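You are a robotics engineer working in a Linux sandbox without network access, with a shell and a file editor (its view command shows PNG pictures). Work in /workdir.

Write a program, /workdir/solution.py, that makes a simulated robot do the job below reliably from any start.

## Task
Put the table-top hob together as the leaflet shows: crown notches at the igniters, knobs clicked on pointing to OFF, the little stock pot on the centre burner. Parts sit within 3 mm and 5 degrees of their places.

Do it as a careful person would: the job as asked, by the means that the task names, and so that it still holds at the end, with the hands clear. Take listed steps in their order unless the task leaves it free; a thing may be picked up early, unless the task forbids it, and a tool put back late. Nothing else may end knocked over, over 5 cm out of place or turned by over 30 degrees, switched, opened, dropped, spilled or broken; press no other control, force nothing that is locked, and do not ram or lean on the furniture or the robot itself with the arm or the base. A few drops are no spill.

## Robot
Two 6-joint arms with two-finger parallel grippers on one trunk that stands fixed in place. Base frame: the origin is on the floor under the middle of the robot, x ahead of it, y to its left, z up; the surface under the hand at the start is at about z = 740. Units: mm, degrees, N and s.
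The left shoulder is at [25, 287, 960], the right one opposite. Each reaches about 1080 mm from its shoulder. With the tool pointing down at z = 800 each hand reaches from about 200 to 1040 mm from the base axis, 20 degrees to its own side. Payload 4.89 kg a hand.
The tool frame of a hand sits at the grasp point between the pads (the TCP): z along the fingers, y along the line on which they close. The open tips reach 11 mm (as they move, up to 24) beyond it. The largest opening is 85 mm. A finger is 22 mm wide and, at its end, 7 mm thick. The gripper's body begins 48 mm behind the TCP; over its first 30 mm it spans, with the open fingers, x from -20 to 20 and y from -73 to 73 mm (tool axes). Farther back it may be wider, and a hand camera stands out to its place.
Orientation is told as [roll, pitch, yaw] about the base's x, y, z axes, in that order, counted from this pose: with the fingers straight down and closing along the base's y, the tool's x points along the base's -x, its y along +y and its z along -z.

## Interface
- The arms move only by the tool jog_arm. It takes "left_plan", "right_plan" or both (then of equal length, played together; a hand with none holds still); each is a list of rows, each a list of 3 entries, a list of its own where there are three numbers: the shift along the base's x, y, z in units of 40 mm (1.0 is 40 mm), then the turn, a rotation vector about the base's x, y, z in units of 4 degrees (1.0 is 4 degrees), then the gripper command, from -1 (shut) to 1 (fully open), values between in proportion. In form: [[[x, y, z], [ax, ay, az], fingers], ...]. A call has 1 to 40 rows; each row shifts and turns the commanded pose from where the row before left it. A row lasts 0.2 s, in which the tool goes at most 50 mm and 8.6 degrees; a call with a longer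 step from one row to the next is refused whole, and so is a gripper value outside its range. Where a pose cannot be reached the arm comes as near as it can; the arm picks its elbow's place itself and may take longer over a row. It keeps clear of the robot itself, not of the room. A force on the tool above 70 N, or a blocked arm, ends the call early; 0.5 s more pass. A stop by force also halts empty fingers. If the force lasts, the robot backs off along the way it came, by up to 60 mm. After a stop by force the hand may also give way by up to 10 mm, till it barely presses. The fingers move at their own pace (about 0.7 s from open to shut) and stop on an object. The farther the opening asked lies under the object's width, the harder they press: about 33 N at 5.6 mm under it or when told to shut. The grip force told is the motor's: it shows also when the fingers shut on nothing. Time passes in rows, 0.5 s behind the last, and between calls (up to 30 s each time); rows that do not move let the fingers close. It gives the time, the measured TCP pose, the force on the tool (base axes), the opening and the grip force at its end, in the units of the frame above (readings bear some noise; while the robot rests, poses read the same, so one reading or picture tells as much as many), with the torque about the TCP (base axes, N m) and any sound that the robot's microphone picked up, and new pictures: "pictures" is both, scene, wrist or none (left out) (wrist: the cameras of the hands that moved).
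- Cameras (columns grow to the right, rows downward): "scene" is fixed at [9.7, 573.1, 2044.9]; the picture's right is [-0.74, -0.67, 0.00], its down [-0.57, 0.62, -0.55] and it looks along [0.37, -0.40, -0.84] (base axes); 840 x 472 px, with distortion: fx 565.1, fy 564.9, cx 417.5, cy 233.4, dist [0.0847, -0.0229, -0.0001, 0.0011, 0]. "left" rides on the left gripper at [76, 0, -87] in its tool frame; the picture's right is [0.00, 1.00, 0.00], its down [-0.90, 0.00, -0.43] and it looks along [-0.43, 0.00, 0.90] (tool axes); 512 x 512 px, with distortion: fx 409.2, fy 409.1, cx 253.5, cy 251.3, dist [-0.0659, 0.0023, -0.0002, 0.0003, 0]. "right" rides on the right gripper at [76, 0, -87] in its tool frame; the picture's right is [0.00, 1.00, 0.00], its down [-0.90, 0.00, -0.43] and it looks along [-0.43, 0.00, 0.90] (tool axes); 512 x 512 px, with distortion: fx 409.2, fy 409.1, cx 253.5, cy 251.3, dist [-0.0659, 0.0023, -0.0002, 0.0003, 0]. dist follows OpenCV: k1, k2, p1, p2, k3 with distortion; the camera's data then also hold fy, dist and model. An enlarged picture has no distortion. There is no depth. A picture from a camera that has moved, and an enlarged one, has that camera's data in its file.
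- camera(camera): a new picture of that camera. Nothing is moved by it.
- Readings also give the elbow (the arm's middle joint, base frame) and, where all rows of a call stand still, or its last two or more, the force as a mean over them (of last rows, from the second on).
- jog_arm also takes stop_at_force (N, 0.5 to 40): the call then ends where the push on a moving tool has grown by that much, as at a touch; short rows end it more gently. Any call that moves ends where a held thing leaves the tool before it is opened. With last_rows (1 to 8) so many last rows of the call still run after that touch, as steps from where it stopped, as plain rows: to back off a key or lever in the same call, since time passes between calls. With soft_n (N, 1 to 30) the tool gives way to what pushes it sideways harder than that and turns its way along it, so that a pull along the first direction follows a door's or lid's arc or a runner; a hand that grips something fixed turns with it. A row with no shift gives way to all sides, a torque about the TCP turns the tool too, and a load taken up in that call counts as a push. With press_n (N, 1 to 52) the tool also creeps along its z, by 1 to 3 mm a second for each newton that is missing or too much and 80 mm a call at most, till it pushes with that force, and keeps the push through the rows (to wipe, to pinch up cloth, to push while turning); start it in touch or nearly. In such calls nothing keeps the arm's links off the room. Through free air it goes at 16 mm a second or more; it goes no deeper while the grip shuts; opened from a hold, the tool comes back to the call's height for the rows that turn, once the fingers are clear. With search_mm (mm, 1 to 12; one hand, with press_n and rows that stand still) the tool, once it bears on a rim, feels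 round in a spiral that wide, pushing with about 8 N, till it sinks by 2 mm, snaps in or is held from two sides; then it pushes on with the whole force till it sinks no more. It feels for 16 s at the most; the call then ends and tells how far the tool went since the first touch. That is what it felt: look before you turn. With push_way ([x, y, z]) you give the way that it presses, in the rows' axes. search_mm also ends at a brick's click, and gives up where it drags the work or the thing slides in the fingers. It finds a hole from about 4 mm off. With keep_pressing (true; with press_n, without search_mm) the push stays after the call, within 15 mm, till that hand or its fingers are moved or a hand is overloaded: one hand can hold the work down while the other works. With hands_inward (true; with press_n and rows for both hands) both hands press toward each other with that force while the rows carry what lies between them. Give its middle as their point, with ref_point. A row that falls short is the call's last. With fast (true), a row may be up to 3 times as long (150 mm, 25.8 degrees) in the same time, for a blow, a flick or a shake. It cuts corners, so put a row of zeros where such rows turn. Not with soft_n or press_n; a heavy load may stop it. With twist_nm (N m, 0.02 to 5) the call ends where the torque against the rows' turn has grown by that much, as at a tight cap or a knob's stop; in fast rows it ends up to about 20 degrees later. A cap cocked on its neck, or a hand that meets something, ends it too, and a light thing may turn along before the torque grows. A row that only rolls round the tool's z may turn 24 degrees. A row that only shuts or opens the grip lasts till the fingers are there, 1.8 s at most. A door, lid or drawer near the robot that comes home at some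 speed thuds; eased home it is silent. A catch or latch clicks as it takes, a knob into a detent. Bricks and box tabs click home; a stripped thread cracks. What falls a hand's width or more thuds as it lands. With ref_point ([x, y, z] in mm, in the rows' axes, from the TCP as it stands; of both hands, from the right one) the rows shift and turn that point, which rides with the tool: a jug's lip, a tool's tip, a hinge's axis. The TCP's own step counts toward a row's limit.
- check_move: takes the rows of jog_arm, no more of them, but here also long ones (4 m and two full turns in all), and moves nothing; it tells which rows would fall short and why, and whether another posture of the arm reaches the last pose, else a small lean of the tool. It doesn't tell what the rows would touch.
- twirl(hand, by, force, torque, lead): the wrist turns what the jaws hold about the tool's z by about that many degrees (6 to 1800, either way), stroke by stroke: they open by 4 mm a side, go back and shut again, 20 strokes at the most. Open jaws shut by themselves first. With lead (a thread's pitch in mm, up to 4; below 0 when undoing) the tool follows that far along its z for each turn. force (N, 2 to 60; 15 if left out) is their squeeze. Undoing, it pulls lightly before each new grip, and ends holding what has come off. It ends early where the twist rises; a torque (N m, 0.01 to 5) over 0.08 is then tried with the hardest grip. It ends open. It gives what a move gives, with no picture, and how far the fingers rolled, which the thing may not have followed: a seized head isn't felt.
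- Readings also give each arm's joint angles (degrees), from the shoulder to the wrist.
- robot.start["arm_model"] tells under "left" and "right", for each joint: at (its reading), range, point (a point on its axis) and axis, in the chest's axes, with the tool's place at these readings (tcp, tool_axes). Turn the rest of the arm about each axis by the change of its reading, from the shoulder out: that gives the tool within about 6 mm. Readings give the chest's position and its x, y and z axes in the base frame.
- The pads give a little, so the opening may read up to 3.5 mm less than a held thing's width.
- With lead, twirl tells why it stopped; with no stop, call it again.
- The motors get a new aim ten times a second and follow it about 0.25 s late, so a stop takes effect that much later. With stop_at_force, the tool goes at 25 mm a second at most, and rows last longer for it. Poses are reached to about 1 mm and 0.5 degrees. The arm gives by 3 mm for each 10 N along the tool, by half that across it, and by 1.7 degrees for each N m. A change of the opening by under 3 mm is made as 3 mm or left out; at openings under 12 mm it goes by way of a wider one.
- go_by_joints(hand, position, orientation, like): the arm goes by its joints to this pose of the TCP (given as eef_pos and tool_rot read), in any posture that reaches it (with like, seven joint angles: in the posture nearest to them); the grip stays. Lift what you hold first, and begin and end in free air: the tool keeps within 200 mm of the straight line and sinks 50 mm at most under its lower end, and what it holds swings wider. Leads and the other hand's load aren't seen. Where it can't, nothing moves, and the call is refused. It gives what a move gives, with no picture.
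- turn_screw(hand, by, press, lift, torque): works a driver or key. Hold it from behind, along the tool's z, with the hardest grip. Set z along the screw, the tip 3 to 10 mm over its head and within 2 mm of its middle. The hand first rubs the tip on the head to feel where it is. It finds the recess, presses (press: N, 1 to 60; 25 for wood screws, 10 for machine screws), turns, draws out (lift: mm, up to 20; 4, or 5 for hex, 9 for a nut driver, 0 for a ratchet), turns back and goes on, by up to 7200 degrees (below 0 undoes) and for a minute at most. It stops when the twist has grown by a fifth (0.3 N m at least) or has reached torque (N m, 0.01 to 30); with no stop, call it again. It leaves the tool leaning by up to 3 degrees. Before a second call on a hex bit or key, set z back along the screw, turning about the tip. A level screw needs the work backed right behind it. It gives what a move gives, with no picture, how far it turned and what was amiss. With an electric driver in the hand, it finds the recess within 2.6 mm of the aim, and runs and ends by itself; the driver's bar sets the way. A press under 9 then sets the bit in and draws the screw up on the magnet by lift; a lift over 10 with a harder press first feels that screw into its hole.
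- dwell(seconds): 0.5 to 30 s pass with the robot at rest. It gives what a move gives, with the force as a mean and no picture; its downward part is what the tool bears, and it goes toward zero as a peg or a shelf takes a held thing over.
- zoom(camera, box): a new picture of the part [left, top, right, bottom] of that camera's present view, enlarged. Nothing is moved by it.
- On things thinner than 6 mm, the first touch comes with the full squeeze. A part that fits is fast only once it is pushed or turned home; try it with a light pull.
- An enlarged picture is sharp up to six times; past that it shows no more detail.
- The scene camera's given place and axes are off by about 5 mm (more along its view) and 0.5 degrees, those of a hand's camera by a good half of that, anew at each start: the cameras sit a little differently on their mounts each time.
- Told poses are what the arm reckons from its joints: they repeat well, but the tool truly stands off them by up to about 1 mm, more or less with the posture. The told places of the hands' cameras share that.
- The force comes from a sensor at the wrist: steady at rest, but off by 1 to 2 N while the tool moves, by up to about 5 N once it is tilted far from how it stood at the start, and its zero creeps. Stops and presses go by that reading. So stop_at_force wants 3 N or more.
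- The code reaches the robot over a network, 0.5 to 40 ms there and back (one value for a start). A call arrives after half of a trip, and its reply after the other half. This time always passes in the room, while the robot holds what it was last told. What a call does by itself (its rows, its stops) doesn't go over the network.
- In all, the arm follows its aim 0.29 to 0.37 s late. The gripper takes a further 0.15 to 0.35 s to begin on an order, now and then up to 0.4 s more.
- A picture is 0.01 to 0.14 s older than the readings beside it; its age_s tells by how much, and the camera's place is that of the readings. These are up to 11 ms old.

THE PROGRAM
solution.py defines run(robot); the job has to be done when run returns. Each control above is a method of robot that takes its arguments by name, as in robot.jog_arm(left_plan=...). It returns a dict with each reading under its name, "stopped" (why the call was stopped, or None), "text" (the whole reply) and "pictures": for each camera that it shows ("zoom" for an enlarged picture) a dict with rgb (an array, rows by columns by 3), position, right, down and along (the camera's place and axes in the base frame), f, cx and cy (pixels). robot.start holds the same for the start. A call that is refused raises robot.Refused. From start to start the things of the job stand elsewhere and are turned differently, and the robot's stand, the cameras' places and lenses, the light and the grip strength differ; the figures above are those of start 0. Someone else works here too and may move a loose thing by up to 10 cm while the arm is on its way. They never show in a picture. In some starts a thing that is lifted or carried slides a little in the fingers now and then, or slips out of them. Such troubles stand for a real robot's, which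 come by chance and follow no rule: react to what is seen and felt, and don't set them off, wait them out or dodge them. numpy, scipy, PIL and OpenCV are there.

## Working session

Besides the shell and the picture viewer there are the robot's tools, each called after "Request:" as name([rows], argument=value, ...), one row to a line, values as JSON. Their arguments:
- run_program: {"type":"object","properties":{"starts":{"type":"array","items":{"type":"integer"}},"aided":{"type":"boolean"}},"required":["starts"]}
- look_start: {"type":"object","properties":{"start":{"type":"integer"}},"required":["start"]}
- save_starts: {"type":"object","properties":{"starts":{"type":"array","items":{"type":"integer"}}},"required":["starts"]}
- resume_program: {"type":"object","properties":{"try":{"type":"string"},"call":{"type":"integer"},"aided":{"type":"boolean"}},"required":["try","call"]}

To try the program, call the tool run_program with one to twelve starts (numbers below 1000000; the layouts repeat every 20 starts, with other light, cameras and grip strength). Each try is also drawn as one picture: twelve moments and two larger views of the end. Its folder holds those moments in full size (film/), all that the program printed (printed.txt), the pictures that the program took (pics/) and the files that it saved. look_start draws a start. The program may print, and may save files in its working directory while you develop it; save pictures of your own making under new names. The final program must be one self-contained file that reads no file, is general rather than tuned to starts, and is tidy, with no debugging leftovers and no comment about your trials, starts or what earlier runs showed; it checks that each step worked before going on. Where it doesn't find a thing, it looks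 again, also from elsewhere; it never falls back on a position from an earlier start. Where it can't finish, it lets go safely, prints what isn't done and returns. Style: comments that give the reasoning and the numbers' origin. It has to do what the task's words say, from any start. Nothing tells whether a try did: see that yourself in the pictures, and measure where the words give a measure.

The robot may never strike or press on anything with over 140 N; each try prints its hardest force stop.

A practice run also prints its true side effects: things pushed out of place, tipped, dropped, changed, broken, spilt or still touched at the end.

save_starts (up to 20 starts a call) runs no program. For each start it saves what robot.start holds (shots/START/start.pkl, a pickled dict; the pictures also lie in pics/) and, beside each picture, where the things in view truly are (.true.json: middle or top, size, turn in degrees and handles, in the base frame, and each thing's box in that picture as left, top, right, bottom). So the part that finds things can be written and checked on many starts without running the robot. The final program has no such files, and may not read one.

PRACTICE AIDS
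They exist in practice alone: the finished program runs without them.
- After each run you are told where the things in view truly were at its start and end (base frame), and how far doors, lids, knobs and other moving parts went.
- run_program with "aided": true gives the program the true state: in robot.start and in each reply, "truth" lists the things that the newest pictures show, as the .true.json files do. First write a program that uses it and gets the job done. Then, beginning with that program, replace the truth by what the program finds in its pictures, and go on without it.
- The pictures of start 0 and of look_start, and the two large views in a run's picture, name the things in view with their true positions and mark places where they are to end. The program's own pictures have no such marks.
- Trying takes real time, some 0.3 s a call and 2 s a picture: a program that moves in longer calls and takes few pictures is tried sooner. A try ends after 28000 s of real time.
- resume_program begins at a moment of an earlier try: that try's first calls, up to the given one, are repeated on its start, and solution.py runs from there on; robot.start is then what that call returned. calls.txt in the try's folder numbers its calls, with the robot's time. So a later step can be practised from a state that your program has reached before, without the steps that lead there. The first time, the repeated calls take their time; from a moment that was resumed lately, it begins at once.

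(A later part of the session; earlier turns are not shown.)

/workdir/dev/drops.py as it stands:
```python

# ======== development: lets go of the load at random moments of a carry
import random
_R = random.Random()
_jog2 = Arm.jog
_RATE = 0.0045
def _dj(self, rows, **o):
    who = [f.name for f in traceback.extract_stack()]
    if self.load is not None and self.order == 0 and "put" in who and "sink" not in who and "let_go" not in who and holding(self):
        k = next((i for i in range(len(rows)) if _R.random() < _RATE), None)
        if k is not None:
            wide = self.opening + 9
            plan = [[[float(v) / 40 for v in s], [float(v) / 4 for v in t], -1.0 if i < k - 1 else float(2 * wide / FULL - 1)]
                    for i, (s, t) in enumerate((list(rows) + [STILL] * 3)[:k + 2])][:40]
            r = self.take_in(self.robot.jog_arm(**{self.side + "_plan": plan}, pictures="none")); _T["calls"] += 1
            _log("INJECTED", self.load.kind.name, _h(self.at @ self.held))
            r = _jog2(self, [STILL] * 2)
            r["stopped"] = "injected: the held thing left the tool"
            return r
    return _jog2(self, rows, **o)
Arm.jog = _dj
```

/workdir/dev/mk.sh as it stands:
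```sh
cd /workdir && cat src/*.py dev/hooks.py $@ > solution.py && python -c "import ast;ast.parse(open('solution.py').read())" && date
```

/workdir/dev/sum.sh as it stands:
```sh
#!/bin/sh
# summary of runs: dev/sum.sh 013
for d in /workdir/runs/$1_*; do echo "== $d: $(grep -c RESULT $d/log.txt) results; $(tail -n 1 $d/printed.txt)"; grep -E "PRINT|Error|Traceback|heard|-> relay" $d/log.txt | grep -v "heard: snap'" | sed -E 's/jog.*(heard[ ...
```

Request:
run_program(starts=[106,115,111,112,100,102,103,108,109,110,113,114])

```text
start 106: the program ran to its end; ended at 1207 s after 595 calls; force stops 0; side effects: none; picture: runs/030_start106/film.png
truly, at the start (base frame, mm): table-top hob middle [705.0, 120.0, 781.0], turned -90.0 degrees; small burner crown middle [760.0, -307.0, 758.0], turned -20.0 degrees; small burner cover middle [845.0, -213.0, 755.0], turned -90.0 degrees; medium burner crown middle [760.0, -213.0, 758.0], turned 140.0 degrees; medium burner cover middle [845.0, -307.0, 755.0], turned -90.0 degrees; big burner crown middle [627.0, 490.0, 758.0], turned 70.0 degrees; ring burner cover middle [763.0, 490.0, 755.0], turned -90.0 degrees; inner burner crown middle [857.0, 535.0, 758.0], turned -90.0 degrees; inner burner cover middle [857.0, 450.0, 755.0], turned -90.0 degrees; side grate middle [975.0, 317.0, 771.0], turned -90.0 degrees; ringed centre grate middle [975.0, -55.0, 771.0], turned -90.0 degrees; side grate middle [975.0, 142.0, 771.0], turned -90.0 degrees; knob bezel middle [657.0, -424.0, 744.0], turned -33.0 degrees; knob bezel middle [672.0, -208.0, 753.0], turned -15.0 degrees; knob bezel middle [673.0, -329.0, 753.0], turned -90.0 degrees; little stock pot middle [1005.0, -293.0, 803.0], turned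 -90.0 degrees
truly, at the end (base frame, mm): table-top hob middle [705.0, 120.0, 781.0], turned -90.0 degrees; small burner crown middle [738.0, 287.0, 816.0], turned -90.0 degrees; small burner cover middle [738.0, 287.0, 826.0], turned -90.0 degrees; medium burner crown middle [738.0, -47.0, 816.0], turned -90.0 degrees; medium burner cover middle [738.0, -47.0, 826.0], turned -75.0 degrees; big burner crown middle [738.0, 120.0, 816.0], turned -90.0 degrees; ring burner cover middle [739.0, 120.0, 826.0], turned -105.0 degrees; inner burner crown middle [738.0, 121.0, 821.0], turned -90.0 degrees; inner burner cover middle [738.0, 121.0, 831.0], turned -105.0 degrees; side grate middle [738.0, 287.0, 825.0], turned -90.0 degrees; ringed centre grate middle [739.0, 120.0, 825.0], turned -90.0 degrees; side grate middle [737.0, -47.0, 825.0], turned -90.0 degrees; knob bezel middle [593.0, 287.0, 807.0], turned -17.0 degrees; knob bezel middle [593.0, -47.0, 807.0], turned -15.0 degrees; knob bezel middle [593.0, 120.0, 807.0], turned -60.0 degrees; little stock pot middle [739.0, 121.0, 911.0], turned -90.0 degrees
The hob is put together.
t 1207 cpu 153

start 115: the program ran to its end; ended at 1273 s after 624 calls; force stops 0; side effects: none; picture: runs/030_start115/film.png
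truly, at the start (base frame, mm): table-top hob middle [655.0, 70.0, 781.0], turned -90.0 degrees; small burner crown middle [710.0, -357.0, 758.0], turned -20.0 degrees; small burner cover middle [587.0, -330.0, 755.0], turned -138.0 degrees; medium burner crown middle [710.0, -263.0, 758.0], turned 140.0 degrees; medium burner cover middle [795.0, -357.0, 755.0], turned -90.0 degrees; big burner crown middle [552.0, 450.0, 758.0], turned -144.0 degrees; ring burner cover middle [713.0, 440.0, 755.0], turned -90.0 degrees; inner burner crown middle [807.0, 485.0, 758.0], turned -90.0 degrees; inner burner cover middle [913.0, 435.0, 746.0], turned 6.0 degrees; side grate middle [925.0, 267.0, 771.0], turned -90.0 degrees; ringed centre grate middle [925.0, -105.0, 771.0], turned -90.0 degrees; side grate middle [925.0, 92.0, 771.0], turned -90.0 degrees; knob bezel middle [830.0, -479.0, 744.0], turned 156.0 degrees; knob bezel middle [536.0, -461.0, 744.0], turned 27.0 degrees; knob bezel middle [758.0, -487.0, 744.0], turned 90.0 degrees; little stock pot middle [957.0, -347.0, 803.0], turned -88.0 degrees
truly, at the end (base frame, mm): table-top hob middle [655.0, 70.0, 781.0], turned -90.0 degrees; small burner crown middle [689.0, 237.0, 816.0], turned -90.0 degrees; small burner cover middle [689.0, 236.0, 826.0], turned -102.0 degrees; medium burner crown middle [688.0, -98.0, 816.0], turned -90.0 degrees; medium burner cover middle [688.0, -98.0, 826.0], turned -75.0 degrees; big burner crown middle [688.0, 70.0, 816.0], turned -90.0 degrees; ring burner cover middle [689.0, 70.0, 826.0], turned -89.0 degrees; inner burner crown middle [688.0, 70.0, 821.0], turned -105.0 degrees; side grate middle [687.0, 238.0, 825.0], turned -90.0 degrees; ringed centre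 grate middle [689.0, 71.0, 825.0], turned -90.0 degrees; side grate middle [687.0, -98.0, 825.0], turned -90.0 degrees; knob bezel middle [544.0, 237.0, 807.0], turned -174.0 degrees; knob bezel middle [543.0, -97.0, 807.0], turned 42.0 degrees; knob bezel middle [543.0, 70.0, 807.0], turned 105.0 degrees; little stock pot middle [688.0, 70.0, 911.0], turned -90.0 degrees; brass control knob middle [543.0, 237.0, 827.0], turned -90.0 degrees
small cover: the grip isn't of the right width
small cover: stopped in row 19 (right hand): the held thing left the tool; the commanded pose is now the measured one
The hob is put together.
t 1273 cpu 158

start 111: the program ran to its end; ended at 1228 s after 621 calls; force stops 0; side effects: none; picture: runs/030_start111/film.png
truly, at the start (base frame, mm): table-top hob middle [655.0, 170.0, 781.0], turned -90.0 degrees; small burner crown middle [694.0, -259.0, 758.0], turned 72.0 degrees; small burner cover middle [810.0, -145.0, 755.0], turned 17.0 degrees; medium burner crown middle [710.0, -163.0, 758.0], turned 140.0 degrees; medium burner cover middle [795.0, -257.0, 755.0], turned -90.0 degrees; big burner crown middle [548.0, 529.0, 758.0], turned -133.0 degrees; ring burner cover middle [713.0, 540.0, 755.0], turned -90.0 degrees; inner burner crown middle [807.0, 585.0, 758.0], turned -90.0 degrees; inner burner cover middle [904.0, 549.0, 746.0], turned 135.0 degrees; side grate middle [925.0, 367.0, 771.0], turned -90.0 degrees; ringed centre grate middle [925.0, -5.0, 771.0], turned -90.0 degrees; side grate middle [925.0, 192.0, 771.0], turned -90.0 degrees; knob bezel middle [623.0, -141.0, 753.0], turned -90.0 degrees; knob bezel middle [585.0, -297.0, 753.0], turned 10.0 degrees; knob bezel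 middle [770.0, -371.0, 744.0], turned 137.0 degrees; little stock pot middle [954.0, -256.0, 803.0], turned -94.0 degrees
truly, at the end (base frame, mm): table-top hob middle [655.0, 170.0, 781.0], turned -90.0 degrees; small burner crown middle [689.0, 337.0, 816.0], turned -90.0 degrees; small burner cover middle [689.0, 337.0, 826.0], turned 47.0 degrees; medium burner crown middle [688.0, 3.0, 816.0], turned -90.0 degrees; medium burner cover middle [688.0, 3.0, 826.0], turned -90.0 degrees; big burner crown middle [689.0, 170.0, 816.0], turned -90.0 degrees; ring burner cover middle [688.0, 170.0, 826.0], turned -105.0 degrees; inner burner crown middle [688.0, 170.0, 821.0], turned -90.0 degrees; side grate middle [688.0, 337.0, 825.0], turned -90.0 degrees; ringed centre grate middle [689.0, 170.0, 825.0], turned -90.0 degrees; side grate middle [688.0, 4.0, 825.0], turned -90.0 degrees; knob bezel middle [543.0, 3.0, 807.0], turned -75.0 degrees; knob bezel middle [543.0, 337.0, 807.0], turned 55.0 degrees; knob bezel middle [543.0, 170.0, 807.0], turned 167.0 degrees; little stock pot middle [689.0, 170.0, 911.0], turned -90.0 degrees; brass control knob middle [543.0, 3.0, 827.0], turned -90.0 degrees
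inner crown: the grip isn't of the right width
The hob is put together.
t 1228 cpu 159

start 112: the program ran to its end; ended at 1267 s after 631 calls; force stops 0; side effects: none; picture: runs/030_start112/film.png
truly, at the start (base frame, mm): table-top hob middle [655.0, 170.0, 781.0], turned -90.0 degrees; small burner crown middle [710.0, -257.0, 758.0], turned -20.0 degrees; small burner cover middle [644.0, -366.0, 746.0], turned -125.0 degrees; medium burner crown middle [710.0, -163.0, 758.0], turned 140.0 degrees; medium burner cover middle [795.0, -257.0, 755.0], turned -90.0 degrees; big burner crown middle [577.0, 540.0, 758.0], turned 70.0 degrees; ring burner cover middle [713.0, 540.0, 755.0], turned -90.0 degrees; inner burner crown middle [807.0, 585.0, 758.0], turned -90.0 degrees; inner burner cover middle [807.0, 500.0, 755.0], turned -90.0 degrees; side grate middle [960.0, 528.0, 767.0], turned 12.0 degrees; ringed centre grate middle [925.0, -5.0, 771.0], turned -90.0 degrees; side grate middle [925.0, 192.0, 771.0], turned -90.0 degrees; knob bezel middle [530.0, -395.0, 744.0], turned 52.0 degrees; knob bezel middle [633.0, -243.0, 753.0], turned -176.0 degrees; knob bezel middle [784.0, -325.0, 749.0], turned 7.0 degrees; little stock pot middle [967.0, -257.0, 803.0], turned -97.0 degrees
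truly, at the end (base frame, mm): table-top hob middle [655.0, 170.0, 781.0], turned -90.0 degrees; small burner crown middle [689.0, 337.0, 816.0], turned -90.0 degrees; small burner cover middle [688.0, 337.0, 826.0], turned -111.0 degrees; big burner crown middle [688.0, 170.0, 816.0], turned -90.0 degrees; ring burner cover middle [688.0, 170.0, 826.0], turned -90.0 degrees; inner burner crown middle [688.0, 170.0, 821.0], turned -151.0 degrees; inner burner cover middle [688.0, 170.0, 831.0], turned -93.0 degrees; side grate middle [687.0, 337.0, 825.0], turned 90.0 degrees; ringed centre grate middle [689.0, 169.0, 825.0], turned -90.0 degrees; side grate middle [688.0, 2.0, 825.0], turned -90.0 degrees; knob bezel middle [543.0, 170.0, 807.0], turned 70.0 degrees; knob bezel middle [543.0, 337.0, 807.0], turned -178.0 degrees; knob bezel middle [543.0, 3.0, 807.0], turned 110.0 degrees; little stock pot middle [688.0, 170.0, 911.0], turned -90.0 degrees; brass control knob middle [543.0, 3.0, 827.0], turned -90.0 degrees; brass control knob middle [543.0, 170.0, 827.0], turned -90.0 degrees
big crown: stopped in row 9 (left hand): the held thing left the tool; the commanded pose is now the measured one
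inner crown: stopped in row 8 (left hand): the held thing left the tool; the commanded pose is now the measured one
right bezel: stopped in row 7 (right hand): the held thing left the tool; the commanded pose is now the measured one
The hob is put together.
t 1267 cpu 160

start 100: the program ran to its end; ended at 1157 s after 593 calls; force stops 0; side effects: none; picture: runs/030_start100/film.png
truly, at the start (base frame, mm): table-top hob middle [555.0, 20.0, 781.0], turned -90.0 degrees; small burner crown middle [668.0, -424.0, 758.0], turned 157.0 degrees; small burner cover middle [695.0, -313.0, 755.0], turned -90.0 degrees; medium burner crown middle [610.0, -313.0, 758.0], turned 140.0 degrees; medium burner cover middle [507.0, -533.0, 746.0], turned -50.0 degrees; big burner crown middle [479.0, 398.0, 758.0], turned 68.0 degrees; ring burner cover middle [615.0, 394.0, 755.0], turned -92.0 degrees; inner burner crown middle [710.0, 436.0, 758.0], turned -92.0 degrees; inner burner cover middle [865.0, 373.0, 746.0], turned -109.0 degrees; side grate middle [825.0, 217.0, 771.0], turned -90.0 degrees; ringed centre grate middle [825.0, -155.0, 771.0], turned -90.0 degrees; side grate middle [825.0, 42.0, 771.0], turned -90.0 degrees; knob bezel middle [523.0, -291.0, 753.0], turned -90.0 degrees; knob bezel middle [630.0, -535.0, 744.0], turned 173.0 degrees; knob bezel middle [398.0, -289.0, 750.0], turned -7.0 degrees; little stock pot middle [880.0, -408.0, 803.0], turned -93.0 degrees
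truly, at the end (base frame, mm): table-top hob middle [555.0, 20.0, 781.0], turned -90.0 degrees; small burner crown middle [589.0, 188.0, 816.0], turned -90.0 degrees; small burner cover middle [589.0, 188.0, 826.0], turned -90.0 degrees; medium burner crown middle [588.0, -147.0, 816.0], turned -90.0 degrees; medium burner cover middle [589.0, -146.0, 826.0], turned -35.0 degrees; big burner crown middle [588.0, 21.0, 816.0], turned -90.0 degrees; ring burner cover middle [589.0, 21.0, 826.0], turned -122.0 degrees; inner burner crown middle [588.0, 21.0, 821.0], turned -91.0 degrees; side grate middle [587.0, 187.0, 825.0], turned -89.0 degrees; ringed centre grate middle [589.0, 20.0, 825.0], turned -90.0 degrees; side grate middle [588.0, -148.0, 825.0], turned -90.0 degrees; knob bezel middle [443.0, 20.0, 807.0], turned -75.0 degrees; knob bezel middle [443.0, 187.0, 807.0], turned -158.0 degrees; knob bezel middle [443.0, -147.0, 807.0], turned -6.0 degrees; little stock pot middle [588.0, 21.0, 911.0], turned -89.0 degrees; brass control knob middle [443.0, -147.0, 827.0], turned -90.0 degrees
medium cover: the grip isn't of the right width
The hob is put together.
t 1157 cpu 147

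start 102: the program ran to its end; ended at 1171 s after 566 calls; force stops 0; side effects: none; picture: runs/030_start102/film.png
truly, at the start (base frame, mm): table-top hob middle [605.0, 20.0, 781.0], turned -90.0 degrees; small burner crown middle [645.0, -413.0, 758.0], turned -103.0 degrees; small burner cover middle [745.0, -313.0, 755.0], turned -90.0 degrees; medium burner crown middle [660.0, -313.0, 758.0], turned 140.0 degrees; medium burner cover middle [745.0, -407.0, 755.0], turned -90.0 degrees; big burner crown middle [502.0, 364.0, 758.0], turned 38.0 degrees; ring burner cover middle [663.0, 390.0, 755.0], turned -90.0 degrees; inner burner crown middle [757.0, 435.0, 758.0], turned -90.0 degrees; inner burner cover middle [757.0, 350.0, 755.0], turned -90.0 degrees; side grate middle [875.0, 217.0, 771.0], turned -90.0 degrees; ringed centre grate middle [875.0, -155.0, 771.0], turned -90.0 degrees; side grate middle [875.0, 42.0, 771.0], turned -90.0 degrees; knob bezel middle [710.0, -530.0, 744.0], turned -89.0 degrees; knob bezel middle [646.0, -514.0, 744.0], turned 177.0 degrees; knob bezel middle [570.0, -543.0, 744.0], turned 27.0 degrees; little stock pot middle [906.0, -397.0, 803.0], turned -100.0 degrees
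truly, at the end (base frame, mm): table-top hob middle [605.0, 20.0, 781.0], turned -90.0 degrees; medium burner crown middle [639.0, -146.0, 816.0], turned -91.0 degrees; medium burner cover middle [639.0, -146.0, 826.0], turned -75.0 degrees; big burner crown middle [638.0, 21.0, 816.0], turned -90.0 degrees; ring burner cover middle [638.0, 21.0, 826.0], turned -120.0 degrees; inner burner crown middle [638.0, 21.0, 821.0], turned -90.0 degrees; inner burner cover middle [639.0, 21.0, 831.0], turned -90.0 degrees; side grate middle [638.0, 188.0, 825.0], turned -90.0 degrees; ringed centre grate middle [639.0, 20.0, 825.0], turned -90.0 degrees; side grate middle [637.0, -147.0, 825.0], turned -90.0 degrees; knob bezel middle [493.0, 188.0, 807.0], turned -58.0 degrees; knob bezel middle [493.0, 20.0, 807.0], turned -153.0 degrees; knob bezel middle [494.0, -147.0, 807.0], turned 27.0 degrees; little stock pot middle [638.0, 21.0, 911.0], turned -90.0 degrees; brass control knob middle [493.0, -147.0, 827.0], turned -90.0 degrees; brass control knob middle [493.0, 187.0, 827.0], turned -89.0 degrees
middle knob: it isn't where it was
The hob is put together.
t 1171 cpu 166

start 103: the program ran to its end; ended at 1240 s after 618 calls; force stops 0; side effects: none; picture: runs/030_start103/film.png
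truly, at the start (base frame, mm): table-top hob middle [655.0, 120.0, 781.0], turned -90.0 degrees; small burner crown middle [710.0, -307.0, 758.0], turned -20.0 degrees; small burner cover middle [795.0, -213.0, 755.0], turned -90.0 degrees; medium burner crown middle [710.0, -213.0, 758.0], turned 140.0 degrees; medium burner cover middle [786.0, -420.0, 746.0], turned 177.0 degrees; big burner crown middle [528.0, 492.0, 758.0], turned -103.0 degrees; ring burner cover middle [713.0, 490.0, 755.0], turned -90.0 degrees; inner burner crown middle [807.0, 535.0, 758.0], turned -90.0 degrees; inner burner cover middle [908.0, 528.0, 746.0], turned 133.0 degrees; side grate middle [925.0, 317.0, 771.0], turned -90.0 degrees; ringed centre grate middle [925.0, -55.0, 771.0], turned -90.0 degrees; side grate middle [925.0, 142.0, 771.0], turned -90.0 degrees; knob bezel middle [552.0, -342.0, 753.0], turned -84.0 degrees; knob bezel middle [807.0, -282.0, 753.0], turned -107.0 degrees; knob bezel middle [587.0, -438.0, 744.0], turned -94.0 degrees; little stock pot middle [959.0, -308.0, 803.0], turned -76.0 degrees
truly, at the end (base frame, mm): table-top hob middle [655.0, 120.0, 781.0], turned -90.0 degrees; small burner crown middle [688.0, 287.0, 816.0], turned -90.0 degrees; small burner cover middle [688.0, 287.0, 826.0], turned -75.0 degrees; big burner crown middle [688.0, 120.0, 816.0], turned -90.0 degrees; ring burner cover middle [688.0, 120.0, 826.0], turned -105.0 degrees; inner burner crown middle [688.0, 121.0, 821.0], turned -90.0 degrees; side grate middle [687.0, 287.0, 825.0], turned -90.0 degrees; ringed centre grate middle [689.0, 119.0, 825.0], turned -90.0 degrees; side grate middle [687.0, -46.0, 825.0], turned -90.0 degrees; knob bezel middle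 [543.0, 121.0, 807.0], turned -85.0 degrees; knob bezel middle [543.0, -47.0, 807.0], turned -92.0 degrees; knob bezel middle [543.0, 288.0, 807.0], turned -63.0 degrees; little stock pot middle [688.0, 120.0, 911.0], turned -90.0 degrees; brass control knob middle [543.0, 120.0, 827.0], turned -90.0 degrees; brass control knob middle [543.0, 287.0, 827.0], turned -90.0 degrees; brass control knob middle [543.0, -47.0, 827.0], turned -89.0 degrees
The hob is put together.
t 1240 cpu 156

start 108: the program ran to its end; ended at 1276 s after 619 calls; force stops 0; side effects: none; picture: runs/030_start108/film.png
truly, at the start (base frame, mm): table-top hob middle [555.0, -30.0, 781.0], turned -90.0 degrees; small burner crown middle [610.0, -457.0, 758.0], turned -20.0 degrees; small burner cover middle [695.0, -363.0, 755.0], turned -90.0 degrees; medium burner crown middle [610.0, -363.0, 758.0], turned 140.0 degrees; medium burner cover middle [695.0, -457.0, 755.0], turned -90.0 degrees; big burner crown middle [441.0, 315.0, 758.0], turned -130.0 degrees; ring burner cover middle [613.0, 340.0, 755.0], turned -90.0 degrees; inner burner cover middle [707.0, 300.0, 755.0], turned -90.0 degrees; side grate middle [863.0, 251.0, 767.0], turned 170.0 degrees; ringed centre grate middle [825.0, -205.0, 771.0], turned -90.0 degrees; side grate middle [825.0, -8.0, 771.0], turned -90.0 degrees; knob bezel middle [455.0, -481.0, 753.0], turned -6.0 degrees; knob bezel middle [649.0, -569.0, 744.0], turned 180.0 degrees; knob bezel middle [469.0, -572.0, 744.0], turned -87.0 degrees; little stock pot middle [853.0, -441.0, 803.0], turned -98.0 degrees; brass control knob middle [468.0, -348.0, 764.0], turned 179.0 degrees
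truly, at the end (base frame, mm): table-top hob middle [555.0, -30.0, 781.0], turned -90.0 degrees; small burner crown middle [589.0, 138.0, 816.0], turned -90.0 degrees; small burner cover middle [589.0, 137.0, 826.0], turned -90.0 degrees; medium burner crown middle [588.0, -197.0, 816.0], turned -90.0 degrees; medium burner cover middle [588.0, -197.0, 826.0], turned -91.0 degrees; inner burner cover middle [589.0, -29.0, 831.0], turned -90.0 degrees; side grate middle [587.0, 136.0, 825.0], turned 90.0 degrees; ringed centre grate middle [589.0, -30.0, 825.0], turned -90.0 degrees; side grate middle [588.0, -198.0, 825.0], turned -90.0 degrees; knob bezel middle [443.0, 137.0, 807.0], turned -165.0 degrees; knob bezel middle [443.0, -29.0, 807.0], turned -72.0 degrees; little stock pot middle [589.0, -30.0, 911.0], turned -90.0 degrees; brass control knob middle [443.0, -30.0, 827.0], turned -90.0 degrees; brass control knob middle [443.0, 137.0, 827.0], turned -90.0 degrees
The hob is put together.
t 1276 cpu 151

start 109: the program ran to its end; ended at 1301 s after 624 calls; force stops 0; side effects: none; picture: runs/030_start109/film.png
truly, at the start (base frame, mm): table-top hob middle [605.0, 20.0, 781.0], turned -90.0 degrees; small burner crown middle [734.0, -412.0, 758.0], turned 6.0 degrees; small burner cover middle [758.0, -301.0, 755.0], turned 103.0 degrees; medium burner crown middle [660.0, -313.0, 758.0], turned 140.0 degrees; medium burner cover middle [500.0, -543.0, 746.0], turned 171.0 degrees; big burner crown middle [527.0, 390.0, 758.0], turned 70.0 degrees; ring burner cover middle [663.0, 390.0, 755.0], turned -90.0 degrees; inner burner crown middle [757.0, 435.0, 758.0], turned -90.0 degrees; inner burner cover middle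 [757.0, 350.0, 755.0], turned -90.0 degrees; side grate middle [875.0, 217.0, 771.0], turned -90.0 degrees; ringed centre grate middle [875.0, -155.0, 771.0], turned -90.0 degrees; side grate middle [875.0, 42.0, 771.0], turned -90.0 degrees; knob bezel middle [573.0, -291.0, 753.0], turned -90.0 degrees; knob bezel middle [600.0, -504.0, 744.0], turned -93.0 degrees; knob bezel middle [693.0, -539.0, 744.0], turned -22.0 degrees; little stock pot middle [904.0, -387.0, 803.0], turned -91.0 degrees
truly, at the end (base frame, mm): table-top hob middle [605.0, 20.0, 781.0], turned -90.0 degrees; medium burner crown middle [638.0, -147.0, 816.0], turned -90.0 degrees; medium burner cover middle [638.0, -148.0, 826.0], turned -169.0 degrees; big burner crown middle [638.0, 20.0, 816.0], turned -90.0 degrees; ring burner cover middle [638.0, 20.0, 826.0], turned -90.0 degrees; inner burner cover middle [637.0, 21.0, 831.0], turned -104.0 degrees; side grate middle [637.0, 186.0, 825.0], turned -90.0 degrees; ringed centre grate middle [638.0, 20.0, 825.0], turned -89.0 degrees; side grate middle [638.0, -146.0, 825.0], turned -90.0 degrees; knob bezel middle [494.0, -147.0, 807.0], turned -74.0 degrees; knob bezel middle [493.0, 21.0, 807.0], turned -62.0 degrees; knob bezel middle [493.0, 188.0, 807.0], turned -7.0 degrees; little stock pot middle [639.0, 21.0, 911.0], turned -92.0 degrees; brass control knob middle [493.0, 187.0, 827.0], turned -89.0 degrees; brass control knob middle [493.0, 20.0, 827.0], turned -90.0 degrees; brass control knob middle [493.0, -147.0, 827.0], turned -90.0 degrees
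left knob: stopped in row 7 (left hand): the held thing left the tool; the commanded pose is now the measured one
middle knob: stopped in row 7 (right hand): the held thing left the tool; the commanded pose is now the measured one
middle knob: stopped in row 4 (right hand): the held thing left the tool; the commanded pose is now the measured one
The hob is put together.
t 1301 cpu 234

start 110: the program ran to its end; ended at 1078 s after 558 calls; force stops 0; side effects: none; picture: runs/030_start110/film.png
truly, at the start (base frame, mm): table-top hob middle [555.0, 70.0, 781.0], turned -90.0 degrees; small burner crown middle [610.0, -357.0, 758.0], turned -20.0 degrees; small burner cover middle [698.0, -286.0, 755.0], turned 71.0 degrees; medium burner crown middle [610.0, -263.0, 758.0], turned 140.0 degrees; medium burner cover middle [596.0, -488.0, 746.0], turned -23.0 degrees; big burner crown middle [446.0, 432.0, 758.0], turned 10.0 degrees; ring burner cover middle [613.0, 440.0, 755.0], turned -90.0 degrees; inner burner crown middle [707.0, 485.0, 758.0], turned -90.0 degrees; inner burner cover middle [873.0, 453.0, 746.0], turned 127.0 degrees; side grate middle [825.0, 267.0, 771.0], turned -90.0 degrees; ringed centre grate middle [840.0, -107.0, 771.0], turned 0.0 degrees; side grate middle [825.0, 92.0, 771.0], turned -90.0 degrees; knob bezel middle [523.0, -241.0, 753.0], turned -90.0 degrees; knob bezel middle [486.0, -480.0, 744.0], turned 13.0 degrees; knob bezel middle [523.0, -379.0, 753.0], turned -90.0 degrees; little stock pot middle [856.0, -365.0, 803.0], turned -81.0 degrees
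truly, at the end (base frame, mm): table-top hob middle [555.0, 70.0, 781.0], turned -90.0 degrees; small burner crown middle [588.0, 237.0, 816.0], turned -90.0 degrees; small burner cover middle [589.0, 237.0, 826.0], turned 87.0 degrees; medium burner crown middle [588.0, -97.0, 816.0], turned -90.0 degrees; medium burner cover middle [589.0, -97.0, 826.0], turned -8.0 degrees; big burner crown middle [588.0, 70.0, 816.0], turned -90.0 degrees; ring burner cover middle [588.0, 70.0, 826.0], turned -105.0 degrees; inner burner crown middle [588.0, 71.0, 821.0], turned -90.0 degrees; side grate middle [589.0, -98.0, 825.0], turned -90.0 degrees; ringed centre grate middle [589.0, 71.0, 825.0], turned 90.0 degrees; side grate middle [588.0, 237.0, 825.0], turned -90.0 degrees; knob bezel middle [443.0, 237.0, 807.0], turned 28.0 degrees; knob bezel middle [443.0, 70.0, 807.0], turned -75.0 degrees; little stock pot middle [588.0, 70.0, 911.0], turned -90.0 degrees; brass control knob middle [443.0, 237.0, 827.0], turned -90.0 degrees; brass control knob middle [443.0, 70.0, 827.0], turned -90.0 degrees
The hob is put together.
t 1078 cpu 139

start 113: the program ran to its end; ended at 1123 s after 588 calls; force stops 0; side effects: none; picture: runs/030_start113/film.png
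truly, at the start (base frame, mm): table-top hob middle [505.0, -30.0, 781.0], turned -90.0 degrees; small burner crown middle [628.0, -582.0, 749.0], turned -14.0 degrees; small burner cover middle [484.0, -580.0, 746.0], turned -45.0 degrees; medium burner crown middle [560.0, -363.0, 758.0], turned 140.0 degrees; medium burner cover middle [645.0, -457.0, 755.0], turned -90.0 degrees; big burner crown middle [412.0, 370.0, 758.0], turned -119.0 degrees; ring burner cover middle [563.0, 340.0, 755.0], turned -90.0 degrees; inner burner crown middle [657.0, 385.0, 758.0], turned -90.0 degrees; inner burner cover middle [777.0, 336.0, 746.0], turned 172.0 degrees; side grate middle [775.0, 167.0, 771.0], turned -90.0 degrees; ringed centre grate middle [775.0, -205.0, 771.0], turned -90.0 degrees; side grate middle [775.0, -8.0, 771.0], turned -90.0 degrees; knob bezel middle [473.0, -341.0, 753.0], turned -90.0 degrees; knob bezel middle [473.0, -410.0, 753.0], turned -90.0 degrees; knob bezel middle [396.0, -579.0, 744.0], turned -54.0 degrees; little stock pot middle [791.0, -466.0, 803.0], turned -88.0 degrees
truly, at the end (base frame, mm): table-top hob middle [505.0, -30.0, 781.0], turned -90.0 degrees; small burner crown middle [538.0, 137.0, 816.0], turned -90.0 degrees; small burner cover middle [538.0, 137.0, 826.0], turned -45.0 degrees; medium burner crown middle [538.0, -197.0, 816.0], turned -90.0 degrees; medium burner cover middle [538.0, -197.0, 826.0], turned -90.0 degrees; big burner crown middle [539.0, -30.0, 816.0], turned -90.0 degrees; ring burner cover middle [538.0, -30.0, 826.0], turned -91.0 degrees; inner burner crown middle [538.0, -30.0, 821.0], turned -90.0 degrees; side grate middle [536.0, 138.0, 825.0], turned -90.0 degrees; ringed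 centre grate middle [539.0, -31.0, 825.0], turned -90.0 degrees; side grate middle [539.0, -197.0, 825.0], turned -90.0 degrees; knob bezel middle [393.0, 137.0, 807.0], turned -75.0 degrees; knob bezel middle [393.0, -30.0, 807.0], turned -75.0 degrees; knob bezel middle [394.0, -197.0, 807.0], turned -22.0 degrees; little stock pot middle [538.0, -30.0, 911.0], turned -90.0 degrees; brass control knob middle [393.0, 137.0, 827.0], turned -90.0 degrees
inner crown: stopped in row 6 (left hand): the held thing left the tool; the commanded pose is now the measured one
The hob is put together.
t 1123 cpu 144

start 114: the program ran to its end; ended at 1147 s after 574 calls; force stops 0; side effects: none; picture: runs/030_start114/film.png
truly, at the start (base frame, mm): table-top hob middle [555.0, 120.0, 781.0], turned -90.0 degrees; small burner crown middle [683.0, -411.0, 749.0], turned -87.0 degrees; small burner cover middle [695.0, -213.0, 755.0], turned -90.0 degrees; medium burner crown middle [610.0, -213.0, 758.0], turned 140.0 degrees; medium burner cover middle [695.0, -307.0, 755.0], turned -90.0 degrees; big burner crown middle [434.0, 473.0, 758.0], turned 163.0 degrees; ring burner cover middle [613.0, 490.0, 755.0], turned -90.0 degrees; inner burner crown middle [707.0, 535.0, 758.0], turned -90.0 degrees; inner burner cover middle [707.0, 450.0, 755.0], turned -90.0 degrees; side grate middle [825.0, 317.0, 771.0], turned -90.0 degrees; ringed centre grate middle [840.0, -59.0, 771.0], turned -86.0 degrees; side grate middle [825.0, 142.0, 771.0], turned -90.0 degrees; knob bezel middle [469.0, -433.0, 744.0], turned -44.0 degrees; knob bezel middle [593.0, -437.0, 744.0], turned -77.0 degrees; knob bezel middle [589.0, -348.0, 753.0],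 turned -149.0 degrees; little stock pot middle [844.0, -295.0, 803.0], turned -93.0 degrees
truly, at the end (base frame, mm): table-top hob middle [555.0, 120.0, 781.0], turned -90.0 degrees; medium burner crown middle [588.0, -47.0, 816.0], turned -90.0 degrees; medium burner cover middle [588.0, -47.0, 826.0], turned -75.0 degrees; ring burner cover middle [588.0, 120.0, 826.0], turned -91.0 degrees; inner burner cover middle [588.0, 121.0, 831.0], turned -105.0 degrees; side grate middle [588.0, 287.0, 825.0], turned -90.0 degrees; ringed centre grate middle [588.0, 120.0, 825.0], turned -90.0 degrees; side grate middle [589.0, -47.0, 825.0], turned -90.0 degrees; knob bezel middle [443.0, 120.0, 807.0], turned -14.0 degrees; knob bezel middle [443.0, 287.0, 807.0], turned -61.0 degrees; knob bezel middle [444.0, -47.0, 807.0], turned -134.0 degrees; little stock pot middle [588.0, 119.0, 911.0], turned -91.0 degrees; brass control knob middle [443.0, 120.0, 827.0], turned -90.0 degrees; brass control knob middle [443.0, 287.0, 827.0], turned -90.0 degrees; brass control knob middle [443.0, -47.0, 827.0], turned -90.0 degrees
left bezel: the grip isn't of the right width
The hob is put together.
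t 1147 cpu 138
```

```bash
cd /workdir && sh dev/sum.sh 030 | grep -v "^==" | grep -v "put together" | cut -c1-110 | head -40; sh dev/mk.sh dev/drops.py
```

```text
[299 511s] PRINT medium cover: the grip isn't of the right width
[489 959s] PRINT middle knob: it isn't where it was
[247 398s] PLAN small crown -> relay right [  22.12 -426.88  -53.  ] y69.9 t0.1 grip [ 0.    0.   33.47] y-120
[351 635s] PLAN small cover -> relay right [ 107.12 -333.12  -53.73] y-0.0 t0.1 grip [ 0.    0.   23.28] y15.0
[225 366s] PLAN small crown -> relay right [  23.27 -426.85  -53.89] y69.9 t0.2 grip [ 0.    0.   33.47] y-120
[329 597s] PLAN small cover -> relay right [ 107.99 -331.79  -53.17] y0.1 t0.2 grip [ 0.    0.   23.28] y15.0 
[554 1114s] PLAN right knob -> relay right [-183.42 -376.51  -56.72] y138.1 t22.5 grip [-8.31  0.   45.07] y18
[490 935s] PRINT left knob: stopped in row 7 (left hand): the held thing left the tool; the commanded pose is 
[531 1048s] PRINT middle knob: stopped in row 7 (right hand): the held thing left the tool; the commanded pose
[551 1112s] PRINT middle knob: stopped in row 4 (right hand): the held thing left the tool; the commanded pose
[223 340s] PRINT inner crown: the grip isn't of the right width
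[175 244s] PRINT big crown: stopped in row 9 (left hand): the held thing left the tool; the commanded pose is 
[211 325s] PRINT inner crown: stopped in row 8 (left hand): the held thing left the tool; the commanded pose i
[349 624s] PLAN small cover -> relay right [ -43.3  -535.44  -64.05] y0.2 t0.3 grip [ 0.    0.   23.28] y0.0 t
[511 986s] PRINT right bezel: stopped in row 7 (right hand): the held thing left the tool; the commanded pose 
[190 267s] PRINT inner crown: stopped in row 6 (left hand): the held thing left the tool; the commanded pose i
[405 769s] PRINT left bezel: the grip isn't of the right width
[342 631s] PRINT small cover: the grip isn't of the right width
[363 677s] PRINT small cover: stopped in row 19 (right hand): the held thing left the tool; the commanded pose
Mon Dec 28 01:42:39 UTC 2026
```

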